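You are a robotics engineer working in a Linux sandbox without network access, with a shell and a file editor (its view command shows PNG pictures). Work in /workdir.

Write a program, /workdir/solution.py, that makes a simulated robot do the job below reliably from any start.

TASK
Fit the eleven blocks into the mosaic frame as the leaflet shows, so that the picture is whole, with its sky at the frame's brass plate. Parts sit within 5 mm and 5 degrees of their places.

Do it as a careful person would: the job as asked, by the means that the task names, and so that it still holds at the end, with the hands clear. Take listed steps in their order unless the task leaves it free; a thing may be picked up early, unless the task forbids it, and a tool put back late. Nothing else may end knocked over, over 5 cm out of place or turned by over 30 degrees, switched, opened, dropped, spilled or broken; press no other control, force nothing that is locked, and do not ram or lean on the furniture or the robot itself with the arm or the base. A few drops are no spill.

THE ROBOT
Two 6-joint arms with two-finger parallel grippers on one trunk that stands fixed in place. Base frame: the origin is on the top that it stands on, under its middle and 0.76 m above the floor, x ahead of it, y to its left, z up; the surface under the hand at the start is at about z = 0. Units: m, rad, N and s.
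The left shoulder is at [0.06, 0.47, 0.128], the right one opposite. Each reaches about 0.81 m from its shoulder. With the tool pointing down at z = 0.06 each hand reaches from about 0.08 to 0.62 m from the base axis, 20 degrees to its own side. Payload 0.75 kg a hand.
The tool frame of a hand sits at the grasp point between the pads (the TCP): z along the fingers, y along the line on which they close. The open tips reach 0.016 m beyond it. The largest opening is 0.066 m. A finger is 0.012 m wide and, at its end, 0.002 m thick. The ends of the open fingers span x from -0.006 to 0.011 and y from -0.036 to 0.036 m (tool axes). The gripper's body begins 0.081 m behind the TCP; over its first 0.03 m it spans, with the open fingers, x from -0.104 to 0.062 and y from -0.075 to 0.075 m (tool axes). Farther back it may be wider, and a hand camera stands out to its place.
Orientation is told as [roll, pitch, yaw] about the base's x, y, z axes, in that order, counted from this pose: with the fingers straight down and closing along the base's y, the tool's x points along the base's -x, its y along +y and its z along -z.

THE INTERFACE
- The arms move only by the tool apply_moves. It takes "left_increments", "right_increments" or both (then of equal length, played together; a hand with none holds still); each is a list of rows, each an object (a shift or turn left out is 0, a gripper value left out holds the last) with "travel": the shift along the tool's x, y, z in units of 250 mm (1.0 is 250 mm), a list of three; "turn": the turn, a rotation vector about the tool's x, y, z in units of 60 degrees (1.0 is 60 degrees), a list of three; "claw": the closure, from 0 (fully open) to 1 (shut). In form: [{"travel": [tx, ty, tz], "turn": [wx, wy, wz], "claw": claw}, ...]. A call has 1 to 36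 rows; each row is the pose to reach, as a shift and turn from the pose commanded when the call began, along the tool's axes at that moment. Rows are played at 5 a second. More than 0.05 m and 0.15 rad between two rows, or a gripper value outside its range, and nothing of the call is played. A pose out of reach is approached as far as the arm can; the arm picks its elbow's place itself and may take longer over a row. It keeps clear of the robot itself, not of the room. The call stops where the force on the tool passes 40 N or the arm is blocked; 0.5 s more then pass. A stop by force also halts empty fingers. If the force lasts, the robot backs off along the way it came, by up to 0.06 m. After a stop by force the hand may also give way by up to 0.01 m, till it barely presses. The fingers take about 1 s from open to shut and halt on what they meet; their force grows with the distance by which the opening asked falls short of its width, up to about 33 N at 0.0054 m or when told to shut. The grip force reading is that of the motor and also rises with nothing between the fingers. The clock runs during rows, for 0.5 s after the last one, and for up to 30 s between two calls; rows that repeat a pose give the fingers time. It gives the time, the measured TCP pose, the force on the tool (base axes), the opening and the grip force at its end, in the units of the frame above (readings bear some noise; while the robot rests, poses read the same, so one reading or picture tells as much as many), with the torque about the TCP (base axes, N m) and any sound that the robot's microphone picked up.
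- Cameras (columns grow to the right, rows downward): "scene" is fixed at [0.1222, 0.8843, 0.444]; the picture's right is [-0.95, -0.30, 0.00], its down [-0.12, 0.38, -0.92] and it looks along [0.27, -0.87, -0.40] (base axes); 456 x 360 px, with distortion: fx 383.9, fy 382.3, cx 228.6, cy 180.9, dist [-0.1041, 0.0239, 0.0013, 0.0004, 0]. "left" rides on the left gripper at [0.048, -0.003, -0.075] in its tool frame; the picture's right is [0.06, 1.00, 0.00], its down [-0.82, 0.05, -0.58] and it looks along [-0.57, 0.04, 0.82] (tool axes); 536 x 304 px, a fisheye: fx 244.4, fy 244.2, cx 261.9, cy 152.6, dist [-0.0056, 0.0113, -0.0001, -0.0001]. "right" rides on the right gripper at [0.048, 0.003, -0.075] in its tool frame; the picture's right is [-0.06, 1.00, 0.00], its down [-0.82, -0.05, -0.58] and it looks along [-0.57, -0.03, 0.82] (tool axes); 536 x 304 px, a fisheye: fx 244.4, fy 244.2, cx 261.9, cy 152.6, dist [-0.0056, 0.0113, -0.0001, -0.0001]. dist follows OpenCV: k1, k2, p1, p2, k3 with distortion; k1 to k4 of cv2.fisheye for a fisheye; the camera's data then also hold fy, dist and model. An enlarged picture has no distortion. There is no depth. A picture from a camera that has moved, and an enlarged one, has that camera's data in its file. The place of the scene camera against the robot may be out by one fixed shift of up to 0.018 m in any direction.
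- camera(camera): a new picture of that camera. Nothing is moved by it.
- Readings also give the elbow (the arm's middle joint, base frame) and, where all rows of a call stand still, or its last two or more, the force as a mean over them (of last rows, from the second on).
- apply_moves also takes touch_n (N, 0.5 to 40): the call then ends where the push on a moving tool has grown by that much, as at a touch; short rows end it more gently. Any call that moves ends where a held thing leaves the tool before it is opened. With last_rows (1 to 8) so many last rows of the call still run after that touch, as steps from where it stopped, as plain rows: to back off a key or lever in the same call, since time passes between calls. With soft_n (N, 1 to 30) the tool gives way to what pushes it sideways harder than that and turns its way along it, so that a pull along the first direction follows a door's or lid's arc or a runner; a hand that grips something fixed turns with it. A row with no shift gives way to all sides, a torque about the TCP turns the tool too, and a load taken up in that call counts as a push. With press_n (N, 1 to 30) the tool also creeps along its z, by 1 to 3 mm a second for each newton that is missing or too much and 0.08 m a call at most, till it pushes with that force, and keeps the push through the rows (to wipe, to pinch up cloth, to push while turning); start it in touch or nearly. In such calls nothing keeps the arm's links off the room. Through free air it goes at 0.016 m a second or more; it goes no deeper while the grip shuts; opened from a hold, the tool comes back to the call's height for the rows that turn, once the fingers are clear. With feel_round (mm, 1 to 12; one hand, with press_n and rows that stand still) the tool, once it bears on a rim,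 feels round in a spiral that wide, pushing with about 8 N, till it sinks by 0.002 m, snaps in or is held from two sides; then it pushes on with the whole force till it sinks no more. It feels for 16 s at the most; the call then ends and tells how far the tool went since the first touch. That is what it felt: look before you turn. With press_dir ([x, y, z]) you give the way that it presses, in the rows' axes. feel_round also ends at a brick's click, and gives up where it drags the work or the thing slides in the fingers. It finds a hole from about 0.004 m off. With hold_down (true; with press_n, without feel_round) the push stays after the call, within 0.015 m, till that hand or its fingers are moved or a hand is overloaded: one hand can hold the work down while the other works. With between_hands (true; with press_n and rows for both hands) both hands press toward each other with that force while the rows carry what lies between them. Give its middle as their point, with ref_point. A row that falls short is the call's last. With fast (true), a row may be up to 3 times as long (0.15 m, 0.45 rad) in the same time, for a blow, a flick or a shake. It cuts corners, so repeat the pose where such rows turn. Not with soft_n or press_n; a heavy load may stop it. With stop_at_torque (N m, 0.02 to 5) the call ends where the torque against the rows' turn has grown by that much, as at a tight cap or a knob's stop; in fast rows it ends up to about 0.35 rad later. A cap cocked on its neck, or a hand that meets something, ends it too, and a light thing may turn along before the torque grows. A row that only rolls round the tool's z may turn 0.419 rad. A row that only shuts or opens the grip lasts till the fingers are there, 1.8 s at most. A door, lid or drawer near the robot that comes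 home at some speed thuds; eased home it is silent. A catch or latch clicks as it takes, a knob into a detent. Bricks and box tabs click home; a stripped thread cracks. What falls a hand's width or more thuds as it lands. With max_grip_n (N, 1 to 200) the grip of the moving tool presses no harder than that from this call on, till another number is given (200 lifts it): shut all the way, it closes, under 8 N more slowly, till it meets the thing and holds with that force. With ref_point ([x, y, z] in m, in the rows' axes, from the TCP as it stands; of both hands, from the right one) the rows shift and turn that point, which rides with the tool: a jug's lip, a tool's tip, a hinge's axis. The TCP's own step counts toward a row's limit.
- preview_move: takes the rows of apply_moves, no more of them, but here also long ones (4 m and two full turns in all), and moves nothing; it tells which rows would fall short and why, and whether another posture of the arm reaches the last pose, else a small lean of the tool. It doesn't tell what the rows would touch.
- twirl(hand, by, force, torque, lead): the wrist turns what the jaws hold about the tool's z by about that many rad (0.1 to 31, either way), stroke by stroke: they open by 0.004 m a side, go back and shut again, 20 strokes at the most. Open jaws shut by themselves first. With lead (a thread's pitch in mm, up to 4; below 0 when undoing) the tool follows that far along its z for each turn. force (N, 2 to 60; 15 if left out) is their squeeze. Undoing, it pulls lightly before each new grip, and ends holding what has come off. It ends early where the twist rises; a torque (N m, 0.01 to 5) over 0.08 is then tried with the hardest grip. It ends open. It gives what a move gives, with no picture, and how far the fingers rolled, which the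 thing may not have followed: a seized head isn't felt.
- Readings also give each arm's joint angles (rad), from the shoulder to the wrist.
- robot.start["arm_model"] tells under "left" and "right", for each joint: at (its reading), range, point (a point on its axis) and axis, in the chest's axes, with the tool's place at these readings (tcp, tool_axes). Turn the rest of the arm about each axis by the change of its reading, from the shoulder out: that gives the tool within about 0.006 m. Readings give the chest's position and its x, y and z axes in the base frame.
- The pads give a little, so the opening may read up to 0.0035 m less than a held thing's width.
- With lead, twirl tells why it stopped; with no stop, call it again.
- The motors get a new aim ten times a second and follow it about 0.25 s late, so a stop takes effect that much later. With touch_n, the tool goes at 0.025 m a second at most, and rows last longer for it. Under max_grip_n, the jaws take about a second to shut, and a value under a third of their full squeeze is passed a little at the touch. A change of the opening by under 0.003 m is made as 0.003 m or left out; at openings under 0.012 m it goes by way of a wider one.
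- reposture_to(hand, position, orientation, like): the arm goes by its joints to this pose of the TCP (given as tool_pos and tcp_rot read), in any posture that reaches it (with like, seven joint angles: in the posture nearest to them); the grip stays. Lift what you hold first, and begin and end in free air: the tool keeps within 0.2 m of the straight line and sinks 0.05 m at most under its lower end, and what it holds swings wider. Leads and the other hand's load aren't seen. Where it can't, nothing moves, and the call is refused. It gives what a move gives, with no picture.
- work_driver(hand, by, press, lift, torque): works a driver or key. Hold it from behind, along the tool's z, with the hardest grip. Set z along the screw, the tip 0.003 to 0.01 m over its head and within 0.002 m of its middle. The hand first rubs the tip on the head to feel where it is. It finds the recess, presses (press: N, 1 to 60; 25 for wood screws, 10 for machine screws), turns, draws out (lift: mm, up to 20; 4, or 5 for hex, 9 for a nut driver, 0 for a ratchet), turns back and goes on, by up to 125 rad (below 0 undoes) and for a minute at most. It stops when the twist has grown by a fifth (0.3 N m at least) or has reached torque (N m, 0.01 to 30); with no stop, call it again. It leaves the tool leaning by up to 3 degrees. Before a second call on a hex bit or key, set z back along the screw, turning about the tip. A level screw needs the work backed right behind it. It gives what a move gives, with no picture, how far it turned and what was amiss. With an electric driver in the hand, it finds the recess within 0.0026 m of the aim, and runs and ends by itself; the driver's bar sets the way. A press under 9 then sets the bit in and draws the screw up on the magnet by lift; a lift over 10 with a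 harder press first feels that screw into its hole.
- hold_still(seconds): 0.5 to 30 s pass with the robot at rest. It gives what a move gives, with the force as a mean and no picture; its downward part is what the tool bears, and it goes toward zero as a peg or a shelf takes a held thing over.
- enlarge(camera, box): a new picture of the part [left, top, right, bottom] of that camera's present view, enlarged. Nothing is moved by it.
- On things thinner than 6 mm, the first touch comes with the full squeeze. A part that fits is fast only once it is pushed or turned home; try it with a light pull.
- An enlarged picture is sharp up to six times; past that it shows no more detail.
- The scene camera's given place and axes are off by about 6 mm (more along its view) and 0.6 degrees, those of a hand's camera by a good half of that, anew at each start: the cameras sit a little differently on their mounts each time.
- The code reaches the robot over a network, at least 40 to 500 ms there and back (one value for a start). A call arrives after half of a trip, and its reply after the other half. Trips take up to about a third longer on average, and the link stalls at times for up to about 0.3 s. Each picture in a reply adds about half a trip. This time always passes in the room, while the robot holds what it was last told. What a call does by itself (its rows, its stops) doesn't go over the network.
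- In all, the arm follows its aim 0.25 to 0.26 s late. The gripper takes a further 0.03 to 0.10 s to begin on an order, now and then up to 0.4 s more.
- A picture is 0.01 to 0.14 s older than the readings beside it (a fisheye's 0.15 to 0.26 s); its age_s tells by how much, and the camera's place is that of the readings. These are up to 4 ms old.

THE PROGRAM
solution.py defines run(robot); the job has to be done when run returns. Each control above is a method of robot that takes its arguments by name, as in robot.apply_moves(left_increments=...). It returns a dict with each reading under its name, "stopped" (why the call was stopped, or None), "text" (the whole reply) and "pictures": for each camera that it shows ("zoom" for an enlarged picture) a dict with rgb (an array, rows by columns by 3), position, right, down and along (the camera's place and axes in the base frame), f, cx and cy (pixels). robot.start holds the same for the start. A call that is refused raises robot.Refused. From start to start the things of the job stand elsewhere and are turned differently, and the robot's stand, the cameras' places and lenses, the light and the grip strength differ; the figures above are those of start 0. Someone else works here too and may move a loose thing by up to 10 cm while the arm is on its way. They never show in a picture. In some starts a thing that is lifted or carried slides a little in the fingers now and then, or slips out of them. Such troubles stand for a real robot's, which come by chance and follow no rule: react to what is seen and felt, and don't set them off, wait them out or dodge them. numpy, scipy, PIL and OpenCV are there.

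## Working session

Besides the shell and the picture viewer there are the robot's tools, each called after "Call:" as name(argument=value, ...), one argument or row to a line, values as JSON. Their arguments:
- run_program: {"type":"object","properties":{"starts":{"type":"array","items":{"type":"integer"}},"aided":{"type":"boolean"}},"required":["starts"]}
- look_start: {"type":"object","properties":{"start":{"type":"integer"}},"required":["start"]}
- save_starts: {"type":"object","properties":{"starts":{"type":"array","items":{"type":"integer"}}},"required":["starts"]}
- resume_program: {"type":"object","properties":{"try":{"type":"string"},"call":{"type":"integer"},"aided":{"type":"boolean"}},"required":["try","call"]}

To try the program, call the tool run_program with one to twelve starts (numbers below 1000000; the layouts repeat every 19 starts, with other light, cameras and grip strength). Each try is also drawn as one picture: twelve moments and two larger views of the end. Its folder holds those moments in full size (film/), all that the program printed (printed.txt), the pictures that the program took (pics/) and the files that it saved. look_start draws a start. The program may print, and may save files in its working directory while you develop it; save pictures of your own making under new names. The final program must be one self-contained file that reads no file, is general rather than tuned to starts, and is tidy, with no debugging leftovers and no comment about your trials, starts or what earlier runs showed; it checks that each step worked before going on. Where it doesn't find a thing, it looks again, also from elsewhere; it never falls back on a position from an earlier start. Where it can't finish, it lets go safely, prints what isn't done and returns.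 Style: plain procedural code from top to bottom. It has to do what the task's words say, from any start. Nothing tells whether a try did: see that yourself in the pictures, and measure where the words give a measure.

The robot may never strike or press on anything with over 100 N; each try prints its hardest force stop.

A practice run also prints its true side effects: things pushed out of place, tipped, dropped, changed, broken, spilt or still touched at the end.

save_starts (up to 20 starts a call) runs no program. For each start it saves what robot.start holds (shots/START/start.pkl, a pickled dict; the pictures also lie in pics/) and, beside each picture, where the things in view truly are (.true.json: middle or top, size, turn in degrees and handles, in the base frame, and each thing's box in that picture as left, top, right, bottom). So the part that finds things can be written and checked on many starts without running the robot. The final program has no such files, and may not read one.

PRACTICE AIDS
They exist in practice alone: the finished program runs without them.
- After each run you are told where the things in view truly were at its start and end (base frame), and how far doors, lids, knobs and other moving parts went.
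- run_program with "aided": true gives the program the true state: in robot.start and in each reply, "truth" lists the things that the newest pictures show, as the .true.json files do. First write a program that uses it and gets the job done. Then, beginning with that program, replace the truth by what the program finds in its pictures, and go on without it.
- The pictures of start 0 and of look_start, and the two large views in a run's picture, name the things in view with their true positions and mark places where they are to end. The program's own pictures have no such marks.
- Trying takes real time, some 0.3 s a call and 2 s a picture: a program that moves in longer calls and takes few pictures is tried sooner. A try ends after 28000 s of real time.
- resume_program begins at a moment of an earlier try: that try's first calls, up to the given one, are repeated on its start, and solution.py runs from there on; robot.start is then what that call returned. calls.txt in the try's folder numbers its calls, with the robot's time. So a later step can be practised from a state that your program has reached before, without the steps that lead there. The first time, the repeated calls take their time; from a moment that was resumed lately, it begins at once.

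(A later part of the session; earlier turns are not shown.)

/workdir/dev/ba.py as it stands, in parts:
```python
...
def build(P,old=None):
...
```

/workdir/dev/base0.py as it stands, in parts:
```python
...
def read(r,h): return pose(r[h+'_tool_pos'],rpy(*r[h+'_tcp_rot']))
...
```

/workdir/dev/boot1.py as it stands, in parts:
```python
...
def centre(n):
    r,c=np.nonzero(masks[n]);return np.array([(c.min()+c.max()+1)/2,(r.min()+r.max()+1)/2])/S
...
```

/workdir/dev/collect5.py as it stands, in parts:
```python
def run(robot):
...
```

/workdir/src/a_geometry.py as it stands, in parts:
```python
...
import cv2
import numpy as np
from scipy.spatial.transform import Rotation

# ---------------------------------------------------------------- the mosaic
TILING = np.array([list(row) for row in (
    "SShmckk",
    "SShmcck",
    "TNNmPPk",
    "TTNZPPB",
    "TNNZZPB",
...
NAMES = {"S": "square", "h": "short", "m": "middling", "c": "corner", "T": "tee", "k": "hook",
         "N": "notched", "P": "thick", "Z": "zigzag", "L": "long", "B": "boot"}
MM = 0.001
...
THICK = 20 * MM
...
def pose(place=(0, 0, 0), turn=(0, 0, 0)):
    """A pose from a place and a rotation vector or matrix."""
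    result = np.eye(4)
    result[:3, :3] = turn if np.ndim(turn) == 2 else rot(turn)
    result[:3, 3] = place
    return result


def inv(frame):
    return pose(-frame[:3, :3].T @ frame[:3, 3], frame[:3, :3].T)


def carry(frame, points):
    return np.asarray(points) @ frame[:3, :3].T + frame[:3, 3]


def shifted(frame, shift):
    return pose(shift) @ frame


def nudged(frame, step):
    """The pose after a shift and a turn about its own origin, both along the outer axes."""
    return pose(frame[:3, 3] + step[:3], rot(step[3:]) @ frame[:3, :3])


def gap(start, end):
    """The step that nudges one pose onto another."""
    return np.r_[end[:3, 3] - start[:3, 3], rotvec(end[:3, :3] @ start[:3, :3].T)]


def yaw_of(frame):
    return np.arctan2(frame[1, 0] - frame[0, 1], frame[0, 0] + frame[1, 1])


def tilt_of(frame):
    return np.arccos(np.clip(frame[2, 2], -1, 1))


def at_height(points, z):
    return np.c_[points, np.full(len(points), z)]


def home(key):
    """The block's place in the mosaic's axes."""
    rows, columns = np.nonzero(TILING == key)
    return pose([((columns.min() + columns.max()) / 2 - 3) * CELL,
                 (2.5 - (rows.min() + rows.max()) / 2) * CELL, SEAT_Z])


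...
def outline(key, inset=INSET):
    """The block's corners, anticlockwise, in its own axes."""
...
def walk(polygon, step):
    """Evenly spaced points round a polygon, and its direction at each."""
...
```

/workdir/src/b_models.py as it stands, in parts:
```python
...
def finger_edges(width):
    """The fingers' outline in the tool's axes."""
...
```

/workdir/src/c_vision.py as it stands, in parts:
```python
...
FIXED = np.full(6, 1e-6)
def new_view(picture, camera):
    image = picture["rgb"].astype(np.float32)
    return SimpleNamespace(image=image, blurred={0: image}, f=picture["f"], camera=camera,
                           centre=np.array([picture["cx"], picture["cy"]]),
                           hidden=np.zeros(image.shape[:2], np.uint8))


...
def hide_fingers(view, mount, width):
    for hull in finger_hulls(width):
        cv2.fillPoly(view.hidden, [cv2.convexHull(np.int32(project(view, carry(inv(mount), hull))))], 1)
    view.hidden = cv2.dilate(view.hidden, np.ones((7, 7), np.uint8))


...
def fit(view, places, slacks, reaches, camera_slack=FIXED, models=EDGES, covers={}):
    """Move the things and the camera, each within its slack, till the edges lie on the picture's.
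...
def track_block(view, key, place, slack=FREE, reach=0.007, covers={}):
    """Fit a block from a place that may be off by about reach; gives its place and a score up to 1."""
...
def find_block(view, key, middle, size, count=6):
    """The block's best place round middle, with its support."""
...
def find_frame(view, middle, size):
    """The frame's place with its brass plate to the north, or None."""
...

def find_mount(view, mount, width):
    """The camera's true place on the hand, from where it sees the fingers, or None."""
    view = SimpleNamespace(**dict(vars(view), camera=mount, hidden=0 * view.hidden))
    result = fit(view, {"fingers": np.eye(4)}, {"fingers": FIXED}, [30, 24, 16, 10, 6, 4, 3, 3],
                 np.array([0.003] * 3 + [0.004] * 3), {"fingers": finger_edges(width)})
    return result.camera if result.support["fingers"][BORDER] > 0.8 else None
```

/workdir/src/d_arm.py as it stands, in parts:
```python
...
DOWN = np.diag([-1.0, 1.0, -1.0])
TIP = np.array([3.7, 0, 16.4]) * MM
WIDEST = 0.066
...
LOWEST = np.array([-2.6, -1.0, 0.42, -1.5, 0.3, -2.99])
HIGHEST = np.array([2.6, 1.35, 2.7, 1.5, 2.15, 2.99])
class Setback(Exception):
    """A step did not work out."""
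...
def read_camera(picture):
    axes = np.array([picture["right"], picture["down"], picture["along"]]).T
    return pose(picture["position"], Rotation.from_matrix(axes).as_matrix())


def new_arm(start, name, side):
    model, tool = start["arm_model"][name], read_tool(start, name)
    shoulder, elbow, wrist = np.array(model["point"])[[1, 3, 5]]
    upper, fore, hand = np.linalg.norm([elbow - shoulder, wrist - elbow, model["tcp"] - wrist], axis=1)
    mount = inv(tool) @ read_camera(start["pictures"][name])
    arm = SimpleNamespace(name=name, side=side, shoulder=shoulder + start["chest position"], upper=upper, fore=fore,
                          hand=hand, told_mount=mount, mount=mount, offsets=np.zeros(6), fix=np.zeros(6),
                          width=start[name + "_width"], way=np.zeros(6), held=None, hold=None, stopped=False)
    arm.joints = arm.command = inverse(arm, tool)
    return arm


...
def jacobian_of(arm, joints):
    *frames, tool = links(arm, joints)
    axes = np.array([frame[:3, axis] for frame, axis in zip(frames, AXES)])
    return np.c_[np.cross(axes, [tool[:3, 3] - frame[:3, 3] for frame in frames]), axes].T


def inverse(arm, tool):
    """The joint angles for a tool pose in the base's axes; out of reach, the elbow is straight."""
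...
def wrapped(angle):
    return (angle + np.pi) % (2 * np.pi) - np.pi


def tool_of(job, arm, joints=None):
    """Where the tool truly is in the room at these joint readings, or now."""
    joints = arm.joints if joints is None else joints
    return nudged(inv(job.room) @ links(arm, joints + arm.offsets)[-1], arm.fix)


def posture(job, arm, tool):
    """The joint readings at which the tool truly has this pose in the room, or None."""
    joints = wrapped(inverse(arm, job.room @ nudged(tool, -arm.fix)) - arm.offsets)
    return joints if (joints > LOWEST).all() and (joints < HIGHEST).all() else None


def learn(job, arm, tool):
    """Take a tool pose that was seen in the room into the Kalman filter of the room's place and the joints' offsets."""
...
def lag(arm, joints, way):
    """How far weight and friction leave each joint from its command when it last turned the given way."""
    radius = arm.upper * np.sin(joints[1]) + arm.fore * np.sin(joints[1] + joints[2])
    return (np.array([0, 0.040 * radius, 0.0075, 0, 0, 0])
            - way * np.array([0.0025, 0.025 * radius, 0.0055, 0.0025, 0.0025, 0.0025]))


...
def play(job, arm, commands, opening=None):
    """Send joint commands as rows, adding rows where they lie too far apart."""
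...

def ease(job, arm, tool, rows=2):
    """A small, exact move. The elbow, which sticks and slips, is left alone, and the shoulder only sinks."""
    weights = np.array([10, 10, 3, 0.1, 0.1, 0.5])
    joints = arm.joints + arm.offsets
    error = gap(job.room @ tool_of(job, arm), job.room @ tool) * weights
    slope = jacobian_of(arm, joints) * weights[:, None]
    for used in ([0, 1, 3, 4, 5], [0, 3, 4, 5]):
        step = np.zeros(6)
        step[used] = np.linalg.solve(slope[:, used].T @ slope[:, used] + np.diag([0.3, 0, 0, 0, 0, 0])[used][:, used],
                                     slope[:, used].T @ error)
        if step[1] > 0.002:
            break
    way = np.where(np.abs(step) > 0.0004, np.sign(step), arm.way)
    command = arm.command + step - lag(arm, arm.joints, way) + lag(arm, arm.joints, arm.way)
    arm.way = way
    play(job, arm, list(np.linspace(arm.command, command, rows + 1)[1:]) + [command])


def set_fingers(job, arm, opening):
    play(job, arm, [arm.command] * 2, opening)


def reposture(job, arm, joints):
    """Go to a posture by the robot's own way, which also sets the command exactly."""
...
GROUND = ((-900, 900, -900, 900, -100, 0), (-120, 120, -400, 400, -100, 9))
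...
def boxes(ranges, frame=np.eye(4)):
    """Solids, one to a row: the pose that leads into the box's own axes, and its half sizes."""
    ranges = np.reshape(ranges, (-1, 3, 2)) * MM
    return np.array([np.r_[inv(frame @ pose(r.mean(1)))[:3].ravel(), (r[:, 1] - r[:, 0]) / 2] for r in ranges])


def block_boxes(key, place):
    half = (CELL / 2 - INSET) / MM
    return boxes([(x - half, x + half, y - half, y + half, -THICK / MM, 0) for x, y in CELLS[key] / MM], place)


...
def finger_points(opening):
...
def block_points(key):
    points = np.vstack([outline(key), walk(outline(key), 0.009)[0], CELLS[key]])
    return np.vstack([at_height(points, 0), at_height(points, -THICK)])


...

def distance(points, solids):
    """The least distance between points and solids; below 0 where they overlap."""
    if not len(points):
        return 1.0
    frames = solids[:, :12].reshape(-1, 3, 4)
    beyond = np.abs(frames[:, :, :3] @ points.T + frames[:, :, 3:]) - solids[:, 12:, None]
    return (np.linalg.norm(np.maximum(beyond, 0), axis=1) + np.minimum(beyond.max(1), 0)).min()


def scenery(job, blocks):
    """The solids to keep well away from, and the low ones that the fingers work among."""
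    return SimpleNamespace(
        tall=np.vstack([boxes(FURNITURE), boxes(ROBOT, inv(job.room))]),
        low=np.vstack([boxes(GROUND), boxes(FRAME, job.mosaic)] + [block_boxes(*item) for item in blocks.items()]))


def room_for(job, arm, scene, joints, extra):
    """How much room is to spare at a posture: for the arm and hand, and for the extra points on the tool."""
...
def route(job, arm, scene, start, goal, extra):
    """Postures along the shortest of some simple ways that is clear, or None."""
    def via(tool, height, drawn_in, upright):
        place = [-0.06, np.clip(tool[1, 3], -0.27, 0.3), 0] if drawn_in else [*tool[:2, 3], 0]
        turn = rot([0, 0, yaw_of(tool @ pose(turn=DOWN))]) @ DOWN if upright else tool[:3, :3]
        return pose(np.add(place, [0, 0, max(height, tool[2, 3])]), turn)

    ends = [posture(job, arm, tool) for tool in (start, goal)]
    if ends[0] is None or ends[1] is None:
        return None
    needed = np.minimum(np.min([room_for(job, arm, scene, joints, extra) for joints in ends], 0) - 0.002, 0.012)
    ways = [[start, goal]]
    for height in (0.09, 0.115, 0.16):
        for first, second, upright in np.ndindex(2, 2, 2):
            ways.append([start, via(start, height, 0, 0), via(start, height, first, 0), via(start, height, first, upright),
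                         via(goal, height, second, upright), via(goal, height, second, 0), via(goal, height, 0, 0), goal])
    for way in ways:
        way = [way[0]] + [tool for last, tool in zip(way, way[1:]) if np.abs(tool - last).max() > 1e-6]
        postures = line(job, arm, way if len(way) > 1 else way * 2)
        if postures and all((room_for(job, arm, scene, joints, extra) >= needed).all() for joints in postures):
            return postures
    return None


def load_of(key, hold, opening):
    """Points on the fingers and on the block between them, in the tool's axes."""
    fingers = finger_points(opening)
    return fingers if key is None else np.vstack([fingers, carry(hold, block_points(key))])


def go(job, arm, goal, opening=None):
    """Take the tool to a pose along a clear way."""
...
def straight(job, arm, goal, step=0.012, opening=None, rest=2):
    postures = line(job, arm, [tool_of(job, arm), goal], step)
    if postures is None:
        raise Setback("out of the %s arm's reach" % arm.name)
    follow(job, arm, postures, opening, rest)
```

View /workdir/v/a.png

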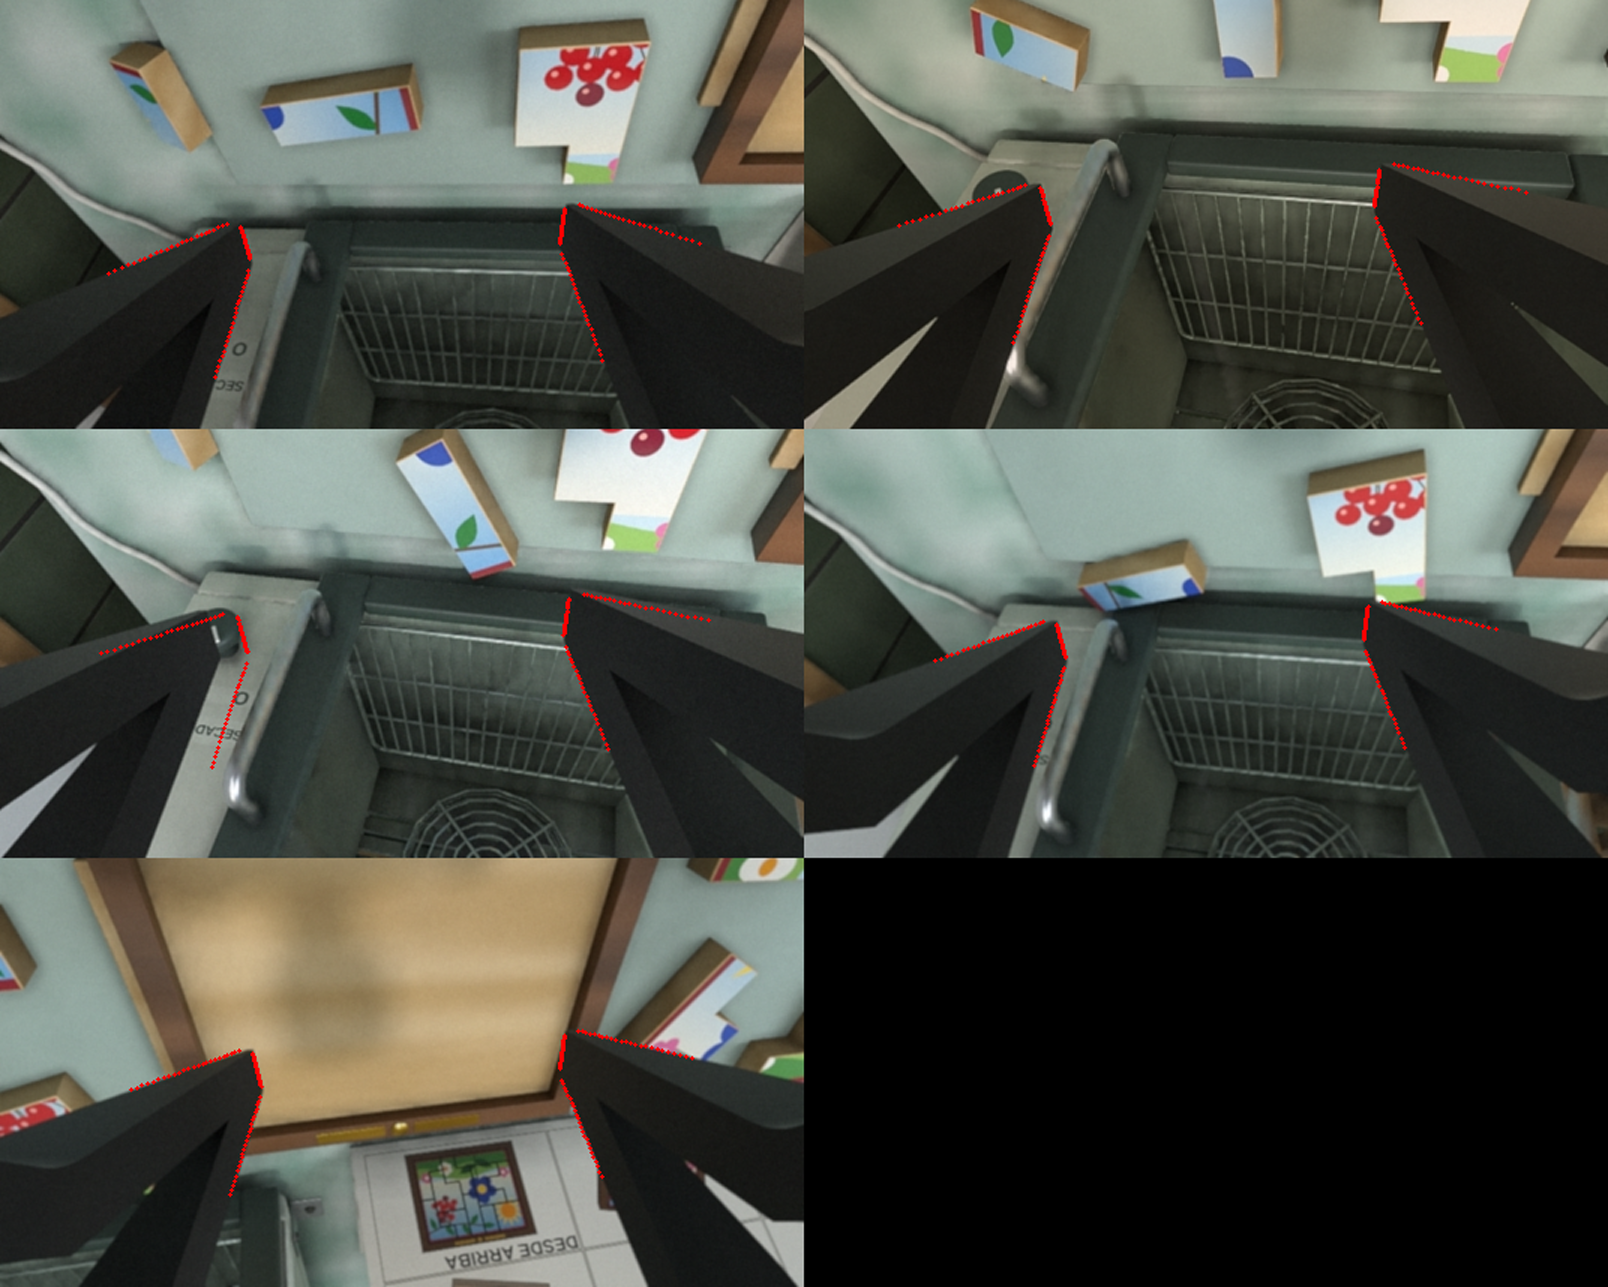

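```bash
cd /workdir; python - <<'EOF'
s=open('src/c_vision.py').read()
i=s.index('def find_mount')
s=s[:i]+'''def find_mount(view, mount, width):
    """The camera's true place on the hand, from where it sees the fingers, or None."""
    for shift in sorted(np.mgrid[-1:2, -1:2, -1:2].reshape(3, -1).T * 0.006, key=np.linalg.norm):
        bare = SimpleNamespace(**dict(vars(view), camera=mount @ pose(shift), hidden=0 * view.hidden))
        result = fit(bare, {"fingers": np.eye(4)}, {"fingers": FIXED}, [24, 16, 10, 6, 4, 3, 3],
                     np.array([0.005] * 3 + [0.004] * 3), {"fingers": finger_edges(width)})
        if result.support["fingers"][BORDER] > 0.85:
            return result.camera
    return None
'''
open('src/c_vision.py','w').write(s)
s=open('src/d_arm.py').read()
old=s[s.index('    def via(tool, height'):s.index('    ends = [posture(job, arm, tool) for tool in (start, goal)]')]
new='''    def via(tool, height, drawn_in, upright):
        x, y, z = carry(tool, [0, 0, -max(height - tool[2, 3], 0) / max(-tool[2, 2], 0.5)])
        turn = rot([0, 0, yaw_of(tool @ pose(turn=DOWN))]) @ DOWN if upright else tool[:3, :3]
        return pose([-0.06, np.clip(y, -0.27, 0.3), z] if drawn_in else [x, y, z], turn)

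'''
s=s.replace(old,new)
open('src/d_arm.py','w').write(s)
EOF
cat > src/e_look.py <<'EOF'
# ---------------------------------------------------------------- looking

SURE, LIKELY = 0.7, 0.6
CAMERA_SLACK = np.array([0.01, 0.01, 0.01, 0.03, 0.03, 0.03])
SEATED_SLACK = np.array([0.002, 0.002, 0.0002, 0.003, 0.003, 0.03])


def take_view(job, arm, wide=False):
    """An enlarged picture from the hand, without the fingers and what lies outside the camera's own picture."""
    lens = job.robot.start["pictures"][arm.name]
    rows = len(lens["rgb"])
    half, bottom = (165, rows) if wide else (140, 0.8 * rows)
    box = [int(lens["cx"] - half), 0, int(lens["cx"] + half), int(bottom)]
    picture = job.robot.enlarge(camera=arm.name, box=box)["pictures"]["zoom"]
    arm.joints = inverse(arm, read_camera(picture) @ inv(arm.told_mount))
    view = new_view(picture, tool_of(job, arm) @ arm.mount)
    hide_fingers(view, arm.mount, arm.width)
    v, u = (np.indices(view.hidden.shape) - view.centre[::-1, None, None]) / view.f
    slant = np.hypot(u, v) + 1e-9
    view.hidden[np.abs(lens["cy"] + lens["f"] * np.arctan(slant) * v / slant - rows / 2) > rows / 2] = 1
    job.calls += 1; view.entry = dict(tag="view", call=job.calls, hand=arm.name, picture=picture, camera=view.camera, mount=arm.mount, width=arm.width, joints=arm.joints, offsets=arm.offsets, room=job.room, held=arm.held, blocks=dict(job.blocks), seated=list(job.seated), truth=job.truth(), found={}); job.log.append(view.entry)  #D
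    return view


def viewpoint(target, angles, back):
    return pose(target, Rotation.from_euler("xyz", angles).as_matrix() @ DOWN) @ pose([0, 0, -back])


def sight_frame(job, arm, view, reach=0.006):
    """Find the camera's place from the frame and the blocks in it, and theirs in turn; tells whether it could."""
    pixels = reach * view.f / np.linalg.norm(view.camera[:3, 3] - [0, 0, SEAT_Z])
    covers = {key: job.blocks[key] for key in job.blocks if key not in job.seated}
    if arm.held:
        covers[arm.held] = tool_of(job, arm) @ arm.hold
    places = dict({key: job.blocks[key] for key in job.seated}, frame=job.mosaic)
    slacks = dict({key: SEATED_SLACK for key in job.seated}, frame=FIXED)
    reaches = np.r_[np.geomspace(max(pixels, 6), 3, 6), 2.5]
    result = fit(view, places, slacks, reaches, CAMERA_SLACK, covers=covers)
    support, spread = result.support["frame"][BORDER], result.spread[0]
    say(job, "   frame", round(support, 2), round(result.share["frame"], 2), mm(spread), "moved", mm(gap(tool_of(job, arm), result.camera @ inv(arm.mount)))); view.entry["frame_fit"] = result  #D
    if support < 0.55 or spread[:3].max() > 0.001 or spread[3:].max() > 0.005:
        return False
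    view.camera = result.camera
    learn(job, arm, result.camera @ inv(arm.mount))
    for key in job.seated:
        if result.share[key] > 0.5 and result.support[key][PRINT] > 0.5:
            job.blocks[key] = result.places[key]
    return True


def park(job, arm):
    """Lift the hand and take it to its own side."""
    joints = inverse(arm, pose([0.29, 0.39 * arm.side, 0.22], DOWN))
    if np.abs(arm.joints - joints).max() > 0.1:
        go(job, arm, tool_of(job, arm, joints), WIDEST)
    if arm.stopped:
        reposture(job, arm, joints)


def make_way(job, arm):
    park(job, job.arms[1 - job.arms.index(arm)])


def look_at(job, arm, target, back):
    """A wide view of a spot from as nearly above as the arm can get, or None."""
    make_way(job, arm)
    scene, load = scenery(job, job.blocks), finger_points(WIDEST)
    leans = sorted(np.mgrid[-2:3, -2:3].reshape(2, -1).T * 0.22, key=np.linalg.norm)
    for roll, pitch in leans:
        goal = viewpoint(target, [roll, pitch, 0], back)
        joints = posture(job, arm, goal)
        if joints is not None and joints[2] > 0.6 and min(room_for(job, arm, scene, joints, load)) > 0.015:
            go(job, arm, goal, WIDEST)
            return take_view(job, arm, wide=True)
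    return None


def calibrate(job, arm):
    """Find the camera's place on the hand, the frame, and from the frame the errors of the arm's joints."""
    mounted = False
    for x, y in ((-0.07, 0), (-0.12, 0), (-0.07, 0.12), (-0.07, -0.12), (0, 0), (-0.17, 0.1 * arm.side), (-0.05, 0)):
        view = look_at(job, arm, [x, y, FLOOR_Z], 0.2)
        mount = find_mount(view, arm.mount, arm.width) if view and not mounted else None
        if mount is not None:
            say(job, "mount", arm.name, mm(gap(arm.mount, mount)))  #D
            view.camera, arm.mount, mounted = tool_of(job, arm) @ mount, mount, True
            hide_fingers(view, mount, arm.width)
        frame = find_frame(view, np.array([x + 0.07, y, RIM_Z]), 0.25) if view else None
        if frame is not None and mounted:
            break
    else:
        raise Setback("the %s camera did not find the frame and its own fingers" % arm.name)
    job.mosaic = pose(turn=[0, 0, np.round(yaw_of(frame) / (np.pi / 2)) * np.pi / 2])
    learn(job, arm, job.mosaic @ inv(frame) @ tool_of(job, arm))
    for target, angles in (([-0.07, 0.05 * arm.side, FLOOR_Z], [0, 0, -1.5 * arm.side]),
                           ([-0.07, -0.02 * arm.side, FLOOR_Z], [-0.45 * arm.side, 0, 0.9 * arm.side])):
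        goal = viewpoint(target, angles, 0.12)
        if route(job, arm, scenery(job, job.blocks), tool_of(job, arm), goal, finger_points(WIDEST)):
            go(job, arm, goal)
            sight_frame(job, arm, take_view(job, arm, wide=True), 0.015)
    say(job, "calibrated", arm.name, mm(arm.offsets), mm(gap(np.eye(4), job.room)))  #D


def covers_of(job, key):
    return {other: job.blocks[other] for other in job.blocks if other != key}


def search(job, keys, near=None):
    """Look over the table, from the given spot outward, till all these blocks are found."""
    spots = [(x, y, 0.21) for y in (-0.3, 0.3) for x in (-0.07, 0.05)] + [(-0.19, -0.3, 0.21), (0.14, -0.27, 0.28)]
    spots += [(x, y, 0.21) for y in (0.3, -0.1, 0.1, -0.42, 0.42) for x in (-0.2, -0.11, -0.01, 0.08)]
    if near is not None:
        spots = [(near[0] + x, near[1], 0.2) for x in (-0.02, -0.11, 0.06)] + sorted(
            spots, key=lambda spot: np.hypot(spot[0] - near[0], spot[1] - near[1]))
    scores = dict.fromkeys(keys, 0)
    for count, (x, y, back) in enumerate(spots):
        wanted = [key for key in keys if scores[key] < (SURE if count < 5 and near is None else LIKELY)]
        if not wanted:
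            break
        arm = job.arms[int(carry(job.room, [x, y, 0])[1] < 0)]
        view = look_at(job, arm, [x, y, 0.03], back)
        for key in wanted if view else ():
            place, score = find_block(view, key, np.array([x + 0.04, y, 0.028]), 0.22)
            if score > max(scores[key], LIKELY):
                job.blocks[key], scores[key] = place, score
                say(job, "found", key, round(score, 2), "off", job.off(key, place)); view.entry["found"][key] = place  #D


def sight_block(job, arm, key, reach):
    """Look at a block near the hand and note where it is now; tells how far that is from where it was."""
    view, before = take_view(job, arm), job.blocks[key]
    if np.abs(before[:2, 3]).max() < 0.11:
        sight_frame(job, arm, view)
    place, score = track_block(view, key, before, reach=reach, covers=covers_of(job, key))
    if score < SURE:
        place, score = max((place, score), find_block(view, key, before[:3, 3], 0.12), key=lambda found: found[1])
    say(job, "  sight", key, round(score, 2), "moved", mm(gap(before, place)), "off", job.off(key, place)); view.entry["found"][key] = place  #D
    if score < LIKELY - 0.1:
        job.lost[key] = job.blocks.pop(key)[:3, 3]
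        raise Setback("the %s block is not where it was" % NAMES[key])
    job.blocks[key] = place
    return np.abs(gap(before, place))


def sight_load(job, arm):
    """Look at the held block and note how it sits between the fingers now; gives the view."""
    key, view, tool = arm.held, take_view(job, arm), tool_of(job, arm)
    place, score = track_block(view, key, tool @ arm.hold, reach=0.003)
    if score < SURE:
        place, score = max([(place, score)] + [
            track_block(view, key, tool @ nudged(arm.hold, np.array([0, 0, 0.003, 0, pitch, 0])), reach=0.008)
            for pitch in (0, -0.25, 0.25)], key=lambda found: found[1])
    say(job, "   load", key, round(score, 2), "width", arm.width, "slid", mm(gap(arm.hold, inv(tool) @ place)), "off", job.off(key, place)); view.entry["found"][key] = place  #D
    if score < LIKELY - 0.1 or arm.width < 0.02:
        raise Setback("the %s block is not in the hand" % NAMES[key])
    arm.hold = inv(tool) @ place
    return view
EOF
cat > src/f_plan.py <<'EOF'
# ---------------------------------------------------------------- choosing a grip

DEPTH = 8.5 * MM
PLAY = 6 * MM  # how far the fingers open to let go
HOVER = 0.036


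def spans(spots, x):
    """The stretches of cells that the line at x crosses, as their middles and lengths."""
    ys = np.sort(spots[np.abs(spots[:, 0] - x) < CELL / 2, 1])
    runs = np.split(ys, np.nonzero(np.diff(ys) > 1.5 * CELL)[0] + 1)
    return {(round(run.mean(), 5), len(run)) for run in runs if len(run)}


def grips(key):
    """Ways to hold the block by two opposite sides, with the tool's pose in the block's axes."""
    result = []
    for quarter in range(4):
        turn = rot([0, 0, quarter * np.pi / 2])
        spots = CELLS[key] @ turn[:2, :2]
        for x in np.arange(spots[:, 0].min() - 0.007, spots[:, 0].max() + 0.008, 0.007):
            for y, count in sorted(spans(spots, x - 0.006) & spans(spots, x + 0.006)):
                for pitch in np.radians([0, -15, 15, -28, 28, -40, 38]) if count < 3 else ():
                    width, lever = count * CELL - 2 * INSET, abs(x - spots[:, 0].mean())
                    tip = pose(turn @ [x, y, 0.004 * abs(pitch) - DEPTH], turn @ rot([0, pitch, 0]) @ DOWN)
                    cost = 20 * lever + 8 * abs(y - spots[:, 1].mean()) + (3.5 if pitch < 0 else 2.5) * pitch ** 2
                    result.append(SimpleNamespace(tool=tip @ pose(-TIP), width=width, cost=cost,
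                                                  opening=min(width + 0.015, WIDEST)))
    return result


def strain(job, arm, scene, tools, extra, least):
    """A cost for passing through these poses that grows near joint limits and obstacles; infinite if impossible."""
    postures = [posture(job, arm, tool) for tool in tools]
    if any(joints is None for joints in postures) or np.ptp(postures, axis=0).max() > 1:
        return np.inf
    cost = 0
    for joints in postures:
        body, fingers = room_for(job, arm, scene, joints, extra)
        if body < 0 or fingers < least:
            return np.inf
        margin = np.minimum(joints - LOWEST, HIGHEST - joints)
        cost = max(cost, 60 * max(0.012 - body, 0) + 150 * max(3 * least - fingers, 0)
                   + 3 * max(0.35 - margin[2], 0) + 8 * max(0.1 - margin.min(), 0))
    return cost


def pick_cost(job, arm, scene, place, grip):
    tool = place @ grip.tool
    tools = [tool @ pose([0, 0, -back]) for back in (0, 0.02, 0.05)] + [shifted(tool, [0, 0, 0.025])]
    return strain(job, arm, scene, tools, finger_points(grip.opening), 0.0017)


def seat_cost(job, arm, scene, key, grip):
    """Fingers that must stop on a neighbour's top and let the block fall the last bit cost extra."""
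    tool = job.mosaic @ home(key) @ grip.tool
    for rise in (0, 0.003, DEPTH + 0.003):
        tools = [shifted(tool, [0, 0, z]) for z in (rise, HOVER)]
        cost = strain(job, arm, scene, tools, finger_points(grip.width + PLAY + 0.003), 0.0003)
        if cost < np.inf:
            break
    return cost + 100 * rise


def stages(job, key, scene):
    """Free, level places on the board and on the table, those on the block's way first."""
    places, corners = [], block_points(key)
    corners = corners[corners[:, 2] == 0]
    for x, y, yaw in np.mgrid[-0.24:0.07:0.03, -0.36:0.37:0.06, 0:6.28:np.pi / 6].reshape(3, -1).T:
        place = pose([x, y, THICK + BOARD_Z * (x > -0.12)], [0, 0, yaw])
        top = carry(place, corners)
        if (x < -0.12 or top[:, 0].min() > -0.12) and distance(top, np.vstack([scene.low, scene.tall])) > 0.0195:
            places.append(place)
    ends = (job.blocks[key], job.mosaic @ home(key))
    return sorted(places, key=lambda place: sum(np.linalg.norm(gap(end, place) * [1, 1, 1, 0, 0, 0.04]) for end in ends))


def can_carry(job, arm, scene, key, grip, goal):
    """Whether clear ways lead to the block and from there to over the goal."""
    tool = job.blocks[key] @ grip.tool
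    return bool(route(job, arm, scenery(job, job.blocks), tool_of(job, arm), tool @ pose([0, 0, -0.05]),
                      finger_points(WIDEST))
                and route(job, arm, scene, shifted(tool, [0, 0, 0.025]), shifted(goal @ grip.tool, [0, 0, HOVER]),
                          load_of(key, inv(grip.tool), grip.width)))


def plan(job, key):
    """The arm, the grip and, if the block must be put down and taken anew on its way, the place for that."""
    place, everything, rest = job.blocks[key], scenery(job, job.blocks), scenery(job, covers_of(job, key))
    takes, seats, plans = [], [], []
    for grip in grips(key):
        for arm in job.arms:
            taking = grip.cost + pick_cost(job, arm, everything, place, grip) + job.shun.get(grip.tool.tobytes(), 0)
            seating = seat_cost(job, arm, rest, key, grip)
            takes.append((taking, arm, grip))
            seats.append((grip.cost + seating, arm, grip))
            plans.append((taking + seating, arm, grip, None))
    takes, seats = (sorted((option for option in options if option[0] < np.inf), key=lambda option: option[0])
                    for options in (takes, seats))
    if takes and seats and min(option[0] for option in plans) > takes[0][0] + seats[0][0] + 1.5:
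        for stage in stages(job, key, rest)[:250]:
            there = scenery(job, dict(job.blocks, **{key: stage}))
            onward = min(cost + pick_cost(job, arm, there, stage, grip) for cost, arm, grip in seats[:6])
            for cost, arm, grip in takes[:6] if onward < np.inf else ():
                plans.append((cost + pick_cost(job, arm, there, stage, grip) + onward + 1.5, arm, grip, stage))
            if sum(option[0] < np.inf and option[3] is not None for option in plans) > 60:
                break
    for cost, arm, grip, stage in sorted(plans, key=lambda option: round(option[0], 1) if option[0] < np.inf else 99)[:25]:
        if cost < np.inf and can_carry(job, arm, rest, key, grip, job.mosaic @ home(key) if stage is None else stage):
            say(job, "plan", key, arm.name, "cost", round(cost, 2), "at", mm(carry(grip.tool, TIP)), "width", round(grip.width, 3), "yaw", round(np.degrees(yaw_of(grip.tool @ pose(turn=DOWN)))), "pitch", round(np.degrees(np.arcsin(grip.tool[2, 0]))), "stage", None if stage is None else mm(gap(np.eye(4), stage)))  #D
            return arm, grip, stage
    return None
EOF
cat > src/0_debug.py <<'EOF'
import pickle, time  #D
def mm(v): return "[" + " ".join("%.1f" % (1000 * a) for a in np.ravel(v)) + "]"  #D
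def say(job, *words): print("%d %.0fs" % (job.calls, job.reply["t"]), *words, flush=True)  #D
def debug(job):  #D
    job.log, job.calls, job.reply, robot = [], 0, job.robot.start, job.robot  #D
    last = [robot.start]  #D
    class Spy:  #D
        start, Refused = robot.start, getattr(robot, "Refused", Exception)  #D
        def __getattr__(self, name):  #D
            def call(**args):  #D
                last[0] = getattr(robot, name)(**args); return last[0]  #D
            return call  #D
    job.robot = Spy()  #D
    job.truth = lambda: {t["name"]: t for t in last[0].get("truth", [])}  #D
    def off(key, place):  #D
        t, f = job.truth().get(NAMES[key] + " mosaic block"), {t["name"]: t for t in robot.start.get("truth", [])}.get("mosaic frame")  #D
        if not t or not f or place is None: return "-"  #D
        return mm(carry(place, [0, 0, -0.01]) - t["centre"] + [*f["centre"][:2], 0]) + " yaw %.1f tilt %.1f/%s" % (np.degrees(wrapped(yaw_of(place) - np.radians(t["yaw"]))), np.degrees(tilt_of(place)), t["tilt"])  #D
    job.off = off  #D
EOF
cat > dev/t7.py <<'EOF'
import pickle,time,sys,os,glob
for _f in sorted(glob.glob('/workdir/src/[a-f]_*.py'))+['/workdir/src/0_debug.py']: exec(compile(open(_f).read(),_f,'exec'))
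import json
def layout(s):
    T={}
    for c in ('scene','left','right'):
        for t in json.load(open(f'/workdir/shots/{s}/pics/000_{c}.true.json'))['things']:T[t['name']]=t
    return T
def true_place(t,f):
    P=pose(np.array(t['centre'])-[*f[:2],0],[0,0,np.radians(t['yaw'])])
    if t['tilt']:
        x,y=P[:2,3];dx,dy=abs(x)-.12,abs(y)-.4
        axis=np.array([0,np.sign(x),0]) if dx>dy else np.array([-np.sign(y),0,0])
        P=nudged(P,np.r_[0,0,0,axis*np.radians(t['tilt'])])
    return P@pose([0,0,.01])
def fake(s):
    S=pickle.load(open(f'/workdir/shots/{s}/start.pkl','rb'));T=layout(s);f=T['mosaic frame']['centre']
    job=SimpleNamespace(robot=SimpleNamespace(start=S),room=pose([*f[:2],0]),mosaic=pose(turn=[0,0,-np.pi/2]),arms=[new_arm(S,'left',1),new_arm(S,'right',-1)],seated=[],shun={},calls=0,reply=S)
    job.blocks={k:true_place(T[n+' mosaic block'],f) for k,n in NAMES.items()}
    for a in job.arms:a.joints=inverse(a,pose([.29,.39*a.side,.22],DOWN))
    return job
if __name__=='__main__':
  for s in map(int,sys.argv[1:]):
    job=fake(s);print('start',s,job.room[:2,3]);t0=time.time()
    for k in NAMES:
        for i in range(3):
            p=plan(job,k)
            if p is None:print('NO PLAN',k);break
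            if p[2] is None:break
            job.blocks[k]=p[2]
        job.blocks[k]=job.mosaic@home(k);job.seated.append(k)
    print('time',time.time()-t0)
EOF
cd dev; python t7.py 0 6
```

```text
start 0 [0.35 0.  ]
0 0s plan S right cost 1.6 at [0.0 -0.0 -8.5] width 0.055 yaw 180 pitch 0 stage [-180.0 -60.0 20.0 -0.0 -0.0 -2618.0]
0 0s plan S left cost 0.12 at [0.0 -0.0 -8.5] width 0.055 yaw 180 pitch 0 stage None
0 0s plan h right cost 0.73 at [7.0 0.0 -7.5] width 0.055 yaw 0 pitch 15 stage None
0 0s plan m right cost 2.23 at [0.0 7.0 -8.5] width 0.027 yaw 90 pitch 0 stage [0.0 -300.0 29.0 0.0 0.0 2618.0]
0 0s plan m right cost 0.59 at [-0.0 -21.0 -7.5] width 0.027 yaw -90 pitch 15 stage None
0 0s plan c right cost 0.62 at [-7.0 0.0 -7.5] width 0.055 yaw 0 pitch 15 stage None
0 0s plan T left cost 0.06 at [-0.0 -0.0 -8.5] width 0.055 yaw 90 pitch 0 stage None
0 0s plan k right cost 0.66 at [14.0 -21.0 -8.5] width 0.027 yaw -90 pitch 0 stage None
0 0s plan N left cost 1.24 at [14.0 -0.0 -8.5] width 0.027 yaw 90 pitch 0 stage None
0 0s plan P right cost 0.13 at [-0.0 -0.0 -8.5] width 0.055 yaw 90 pitch 0 stage None
0 0s plan Z left cost 0.84 at [14.0 -28.0 -8.5] width 0.027 yaw 90 pitch 0 stage None
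0 0s plan L left cost 1.15 at [-0.0 0.0 -8.5] width 0.027 yaw 0 pitch 0 stage None
0 0s plan B left cost 3.04 at [14.0 -0.0 -8.5] width 0.027 yaw 90 pitch 0 stage [-180.0 60.0 20.0 -0.0 -0.0 -2618.0]
0 0s plan B right cost 1.35 at [14.0 -0.0 -8.5] width 0.027 yaw 90 pitch 0 stage None
time 19.99849820137024
start 6 [ 0.35 -0.1 ]
0 0s plan S right cost 2.23 at [0.0 -0.0 -7.5] width 0.055 yaw 180 pitch 15 stage [-90.0 -360.0 29.0 0.0 0.0 3141.6]
0 0s plan S right cost 0.24 at [0.0 0.0 -7.5] width 0.055 yaw 90 pitch -15 stage None
0 0s plan h right cost 0.9 at [7.0 0.0 -8.5] width 0.055 yaw 0 pitch 0 stage None
0 0s plan m right cost 1.46 at [0.0 0.0 -7.5] width 0.027 yaw -90 pitch -15 stage None
0 0s plan c right cost 0.84 at [14.0 -14.0 -7.5] width 0.027 yaw 0 pitch 15 stage None
0 0s plan T left cost 1.14 at [14.0 0.0 -7.5] width 0.027 yaw 0 pitch -15 stage None
0 0s plan k right cost 0.66 at [14.0 -21.0 -8.5] width 0.027 yaw -90 pitch 0 stage None
0 0s plan N left cost 1.95 at [-14.0 -28.0 -7.5] width 0.027 yaw 0 pitch -15 stage None
0 0s plan P right cost 0.13 at [-0.0 -0.0 -8.5] width 0.055 yaw 90 pitch 0 stage None
0 0s plan Z right cost 1.4 at [14.0 -21.0 -7.5] width 0.027 yaw -90 pitch 15 stage None
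0 0s plan L left cost 1.32 at [0.0 -0.0 -7.5] width 0.027 yaw 180 pitch 15 stage None
0 0s plan B left cost 3.04 at [14.0 -0.0 -8.5] width 0.027 yaw 90 pitch 0 stage [-180.0 60.0 20.0 -0.0 -0.0 -2618.0]
0 0s plan B right cost 1.35 at [14.0 -0.0 -8.5] width 0.027 yaw 90 pitch 0 stage None
time 16.229153156280518
```

```bash
cd /workdir; python - <<'EOF'
s=open('src/d_arm.py').read()
old=s[s.index('def ease('):s.index('def set_fingers')]
new='''def ease(job, arm, tool, point, rows=2):
    """A small move that is exact for a point on the tool, at the price of a slight lean.

    The elbow, which sticks and slips, is left alone, and the shoulder only sinks.
    """
    weights = np.array([10, 10, 3, 0.1, 0.1, 0.5])
    now = job.room @ tool_of(job, arm)
    error = gap(now @ pose(point), job.room @ tool @ pose(point)) * weights
    slope = jacobian_of(arm, arm.joints + arm.offsets)
    slope[:3] += np.cross(slope[3:].T, now[:3, :3] @ point).T
    slope *= weights[:, None]
    for used in ([0, 1, 3, 4, 5], [0, 3, 4, 5]):
        step = np.zeros(6)
        step[used] = np.linalg.lstsq(slope[:, used], error, rcond=None)[0]
        if step[1] > 0.003:
            break
    way = np.where(np.abs(step) > 0.0004, np.sign(step), arm.way)
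    command = arm.command + step - lag(arm, arm.joints, way) + lag(arm, arm.joints, arm.way)
    arm.way = way
    play(job, arm, list(np.linspace(arm.command, command, rows + 1)[1:]) + [command])


'''
s=s.replace(old,new)
open('src/d_arm.py','w').write(s)
s=open('src/a_geometry.py').read()
s=s.replace("import numpy as np\n","import numpy as np\nfrom scipy.optimize import minimize\n")
open('src/a_geometry.py','w').write(s)
s=open('src/d_arm.py').read()
old=s[s.index('def distance('):s.index('def scenery')]
new='''def distances(points, solids):
    """Each point's distance from the nearest solid; below 0 inside it."""
    frames = solids[:, :12].reshape(-1, 3, 4)
    beyond = np.abs(frames[:, :, :3] @ points.T + frames[:, :, 3:]) - solids[:, 12:, None]
    return (np.linalg.norm(np.maximum(beyond, 0), axis=1) + np.minimum(beyond.max(1), 0)).min(0)


def distance(points, solids):
    return distances(points, solids).min(initial=1)


'''
s=s.replace(old,new)
open('src/d_arm.py','w').write(s)
EOF
cat > src/g_task.py <<'EOF'
# ---------------------------------------------------------------- handling the blocks

# Where to leave each block, east and north of its place in millimetres, so that those to come have room.
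LEAVE = {"S": (-2, 2), "h": (-2, 2), "m": (0, 2), "c": (0.5, -1), "T": (-2, 0), "k": (2, 2),
         "N": (-2.5, 0), "P": (2.5, 1.5), "Z": (-1, 0), "L": (-1, -0.5), "B": (0, 0)}


def pick(job, arm, key, grip):
    """Close in on the block, looking twice on the way, take it and lift it."""
    make_way(job, arm)
    go(job, arm, job.blocks[key] @ grip.tool @ pose([0, 0, -0.05]), grip.opening)
    for back, reach in ((DEPTH + 0.007, 0.012), (0, 0.003)):
        moved = sight_block(job, arm, key, reach)
        if moved[:3].max() > reach + 0.002 or pick_cost(job, arm, scenery(job, job.blocks), job.blocks[key], grip) > 99:
            raise Setback("the %s block lies differently than was thought" % NAMES[key])
        tool = job.blocks[key] @ grip.tool @ pose([0, 0, -back])
        if back:
            straight(job, arm, tool)
    ease(job, arm, tool, TIP, 3)
    say(job, "  at grip", mm(gap(tool @ pose(TIP), tool_of(job, arm) @ pose(TIP))))  #D
    if gap(tool, tool_of(job, arm))[2] > 0.0012:
        ease(job, arm, tool, TIP)
        say(job, "  at grip", mm(gap(tool @ pose(TIP), tool_of(job, arm) @ pose(TIP))))  #D
    if gap(tool, tool_of(job, arm))[2] > 0.004:
        raise Setback("the fingers did not get down beside the %s block" % NAMES[key])
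    set_fingers(job, arm, 0)
    if abs(arm.width - grip.width + 0.0015) > 0.004:
        raise Setback("the fingers missed the %s block" % NAMES[key])
    arm.held, arm.hold = key, inv(grip.tool)
    del job.blocks[key]
    straight(job, arm, shifted(tool, [0, 0, 0.025]))
    sight_load(job, arm)


def let_go(job, arm):
    """Open the fingers a little, lift the hand off the block and see where the block has come to lie."""
    key, tool = arm.held, tool_of(job, arm)
    job.blocks[key], arm.held = tool @ arm.hold, None
    set_fingers(job, arm, min(arm.width + PLAY + 0.002, WIDEST))
    straight(job, arm, shifted(tool, [0, 0, 0.022]), rest=0)
    straight(job, arm, shifted(tool, [0, 0, 0.022]) @ pose([0, 0, -0.025]), opening=WIDEST, rest=3)
    sight_block(job, arm, key, 0.006)


def set_down(job, arm, place):
    go(job, arm, shifted(place, [0, 0, HOVER]) @ inv(arm.hold))
    sight_load(job, arm)
    straight(job, arm, shifted(place, [0, 0, -0.001]) @ inv(arm.hold), 0.008)
    let_go(job, arm)


def spot(job, key, east, north, up, yaw=0):
    """The block's pose in the room when it is this far from its place."""
    return job.mosaic @ home(key) @ pose([east, north, up], [0, 0, yaw])


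def entry(job, key):
    """East, north and yaw at which the block best passes between its neighbours, and the room it has there."""
    solids = np.vstack([boxes(GROUND)] + [block_boxes(other, job.blocks[other]) for other in job.seated])
    points = at_height(np.vstack([outline(key), walk(outline(key), 0.003)[0]]), -THICK / 2)

    def room(shift):
        return distances(carry(spot(job, key, *shift[:2] * MM, 0, shift[2] / 50), points), solids) / MM

    best = minimize(lambda shift: np.exp(-room(shift) / 0.7).sum() + 0.03 * (shift ** 2 * [1, 1, 4]).sum(),
                    np.zeros(3), method="Powell").x
    return best * [MM, MM, 1 / 50], room(best).min() * MM


def miss(job, arm, place):
    """How far, at most, the held block's foot is from that of a block at this place, sideways and upward."""
    corners = at_height(outline(arm.held), -THICK)
    off = carry(tool_of(job, arm) @ arm.hold, corners) - carry(place, corners)
    return np.linalg.norm(off[:, :2], axis=1).max(), off[:, 2].mean()


def steer(job, arm, place, rows=2):
    ease(job, arm, place @ inv(arm.hold), carry(arm.hold, [0, 0, -THICK]), rows)
    say(job, "   steer", mm(gap(inv(job.mosaic) @ place @ pose([0, 0, -THICK]), inv(job.mosaic) @ tool_of(job, arm) @ arm.hold @ pose([0, 0, -THICK]))), job.reply[arm.name + "_wrist_force"])  #D


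def sight_both(job, arm):
    if not sight_frame(job, arm, sight_load(job, arm)):
        print("frame not seen")  #D
    say(job, "   now", mm(gap(home(arm.held) @ pose([0, 0, -THICK]), inv(job.mosaic) @ tool_of(job, arm) @ arm.hold @ pose([0, 0, -THICK]))), "off", job.off(arm.held, tool_of(job, arm) @ arm.hold))  #D


def insert(job, arm):
    """Lower the held block between its neighbours, then past the lower rim, and leave it there."""
    key = arm.held
    go(job, arm, spot(job, key, 0, 0, HOVER) @ inv(arm.hold))
    sight_both(job, arm)
    (east, north, yaw), room = entry(job, key)
    say(job, "  entry", mm([east, north, yaw]), "room", mm(room))  #D
    above = spot(job, key, east, north, THICK + 0.004, yaw)
    straight(job, arm, above @ inv(arm.hold), 0.005)
    sight_both(job, arm)
    for _ in range(4):
        if miss(job, arm, above)[0] < max(0.4 * room, 0.0003):
            break
        steer(job, arm, above, 1)
    steer(job, arm, spot(job, key, east, north, 0.0145, yaw), 4)
    sight_both(job, arm)
    if miss(job, arm, spot(job, key, east, north, 0.0145, yaw))[1] > 0.0035:
        raise Setback("the %s block caught on a neighbour" % NAMES[key])
    rows, columns = np.nonzero(TILING == key)
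    inward = np.array([int(0 in columns) - int(6 in columns), int(5 in rows) - int(0 in rows)])
    east, north = np.where(inward, 0.002 * inward, [east, north])
    if inward.any():
        steer(job, arm, spot(job, key, east, north, 0.0145))
    fingers, scene = carry(inv(arm.hold), finger_points(arm.width + PLAY + 0.003)), scenery(job, job.blocks)
    rise = next((z for z in np.arange(0, 0.012, MM)
                 if distance(carry(spot(job, key, east, north, z), fingers), scene.low) > 0), 0.012)
    steer(job, arm, spot(job, key, east, north, rise), 4)
    sight_both(job, arm)
    steer(job, arm, spot(job, key, *np.array(LEAVE[key]) * MM, rise))
    let_go(job, arm)


def is_seated(job, key):
    off = gap(home(key), inv(job.mosaic) @ job.blocks[key])
    say(job, "SEAT", key, mm(off))  #D
    return np.hypot(*off[:2]) < 0.0045 and abs(off[2]) < 0.002 and np.linalg.norm(off[3:]) < 0.06


def advance(job, key):
    """Take one block one step on: find it, put it where it can be taken better, or fit it."""
    if key not in job.blocks:
        search(job, [key], job.lost.get(key))
    if key not in job.blocks:
        raise Setback("the %s block was not found" % NAMES[key])
    if is_seated(job, key):
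        job.seated.append(key)
        return
    steps = plan(job, key)
    if steps is None:
        raise Setback("the %s block cannot be gripped" % NAMES[key])
    arm, grip, stage = steps
    pick(job, arm, key, grip)
    if stage is None:
        insert(job, arm)
    else:
        set_down(job, arm, stage)


def run(robot):
    job = SimpleNamespace(robot=robot, arms=[new_arm(robot.start, "left", 1), new_arm(robot.start, "right", -1)],
                          room=pose([0.33, -0.04, 0]), mosaic=np.eye(4), blocks={}, seated=[], lost={}, shun={},
                          doubt=np.diag([0.1, 0.1, 0.001, 0.001, 0.001, 0.02] + ([0.04] * 5 + [0.06]) * 2) ** 2)
    debug(job)  #D
    try:
        for arm in job.arms:
            reposture(job, arm, inverse(arm, pose([0.29, 0.39 * arm.side, 0.22], DOWN)))
        for arm in job.arms:
            calibrate(job, arm)
        search(job, list(NAMES))
        for key in NAMES:
            for attempt in range(6):
                try:
                    if key not in job.seated:
                        advance(job, key)
                except Setback as why:
                    print("SETBACK", why)
                    if any(arm.held for arm in job.arms):
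                        raise
            if key not in job.seated:
                break
        for arm in job.arms:
            park(job, arm)
    except Setback as why:
        print("Not done:", why)
    finally:  #D
        pickle.dump(job.log, open("log.pkl", "wb"))  #D
EOF
cat > build.sh <<'EOF'
#!/bin/bash
# build.sh [final]: joins src/ into solution.py
cd /workdir
python - "$1" <<'PY'
import glob,sys,re
final=sys.argv[1]=='final'
parts=[open(f).read().rstrip('\n') for f in sorted(glob.glob('src/[a-z]_*.py'))]
text='\n\n\n'.join(parts)+'\n'
if final:
    text=''.join(l for l in text.splitlines(True) if not l.rstrip().endswith('#D'))
else:
    text+='\n\n'+open('src/0_debug.py').read()
open('solution.py','w').write(text)
compile(text,'solution.py','exec');print(len(text.splitlines()),'lines')
PY
EOF
chmod +x build.sh; ./build.sh
```

```text
1361 lines
```

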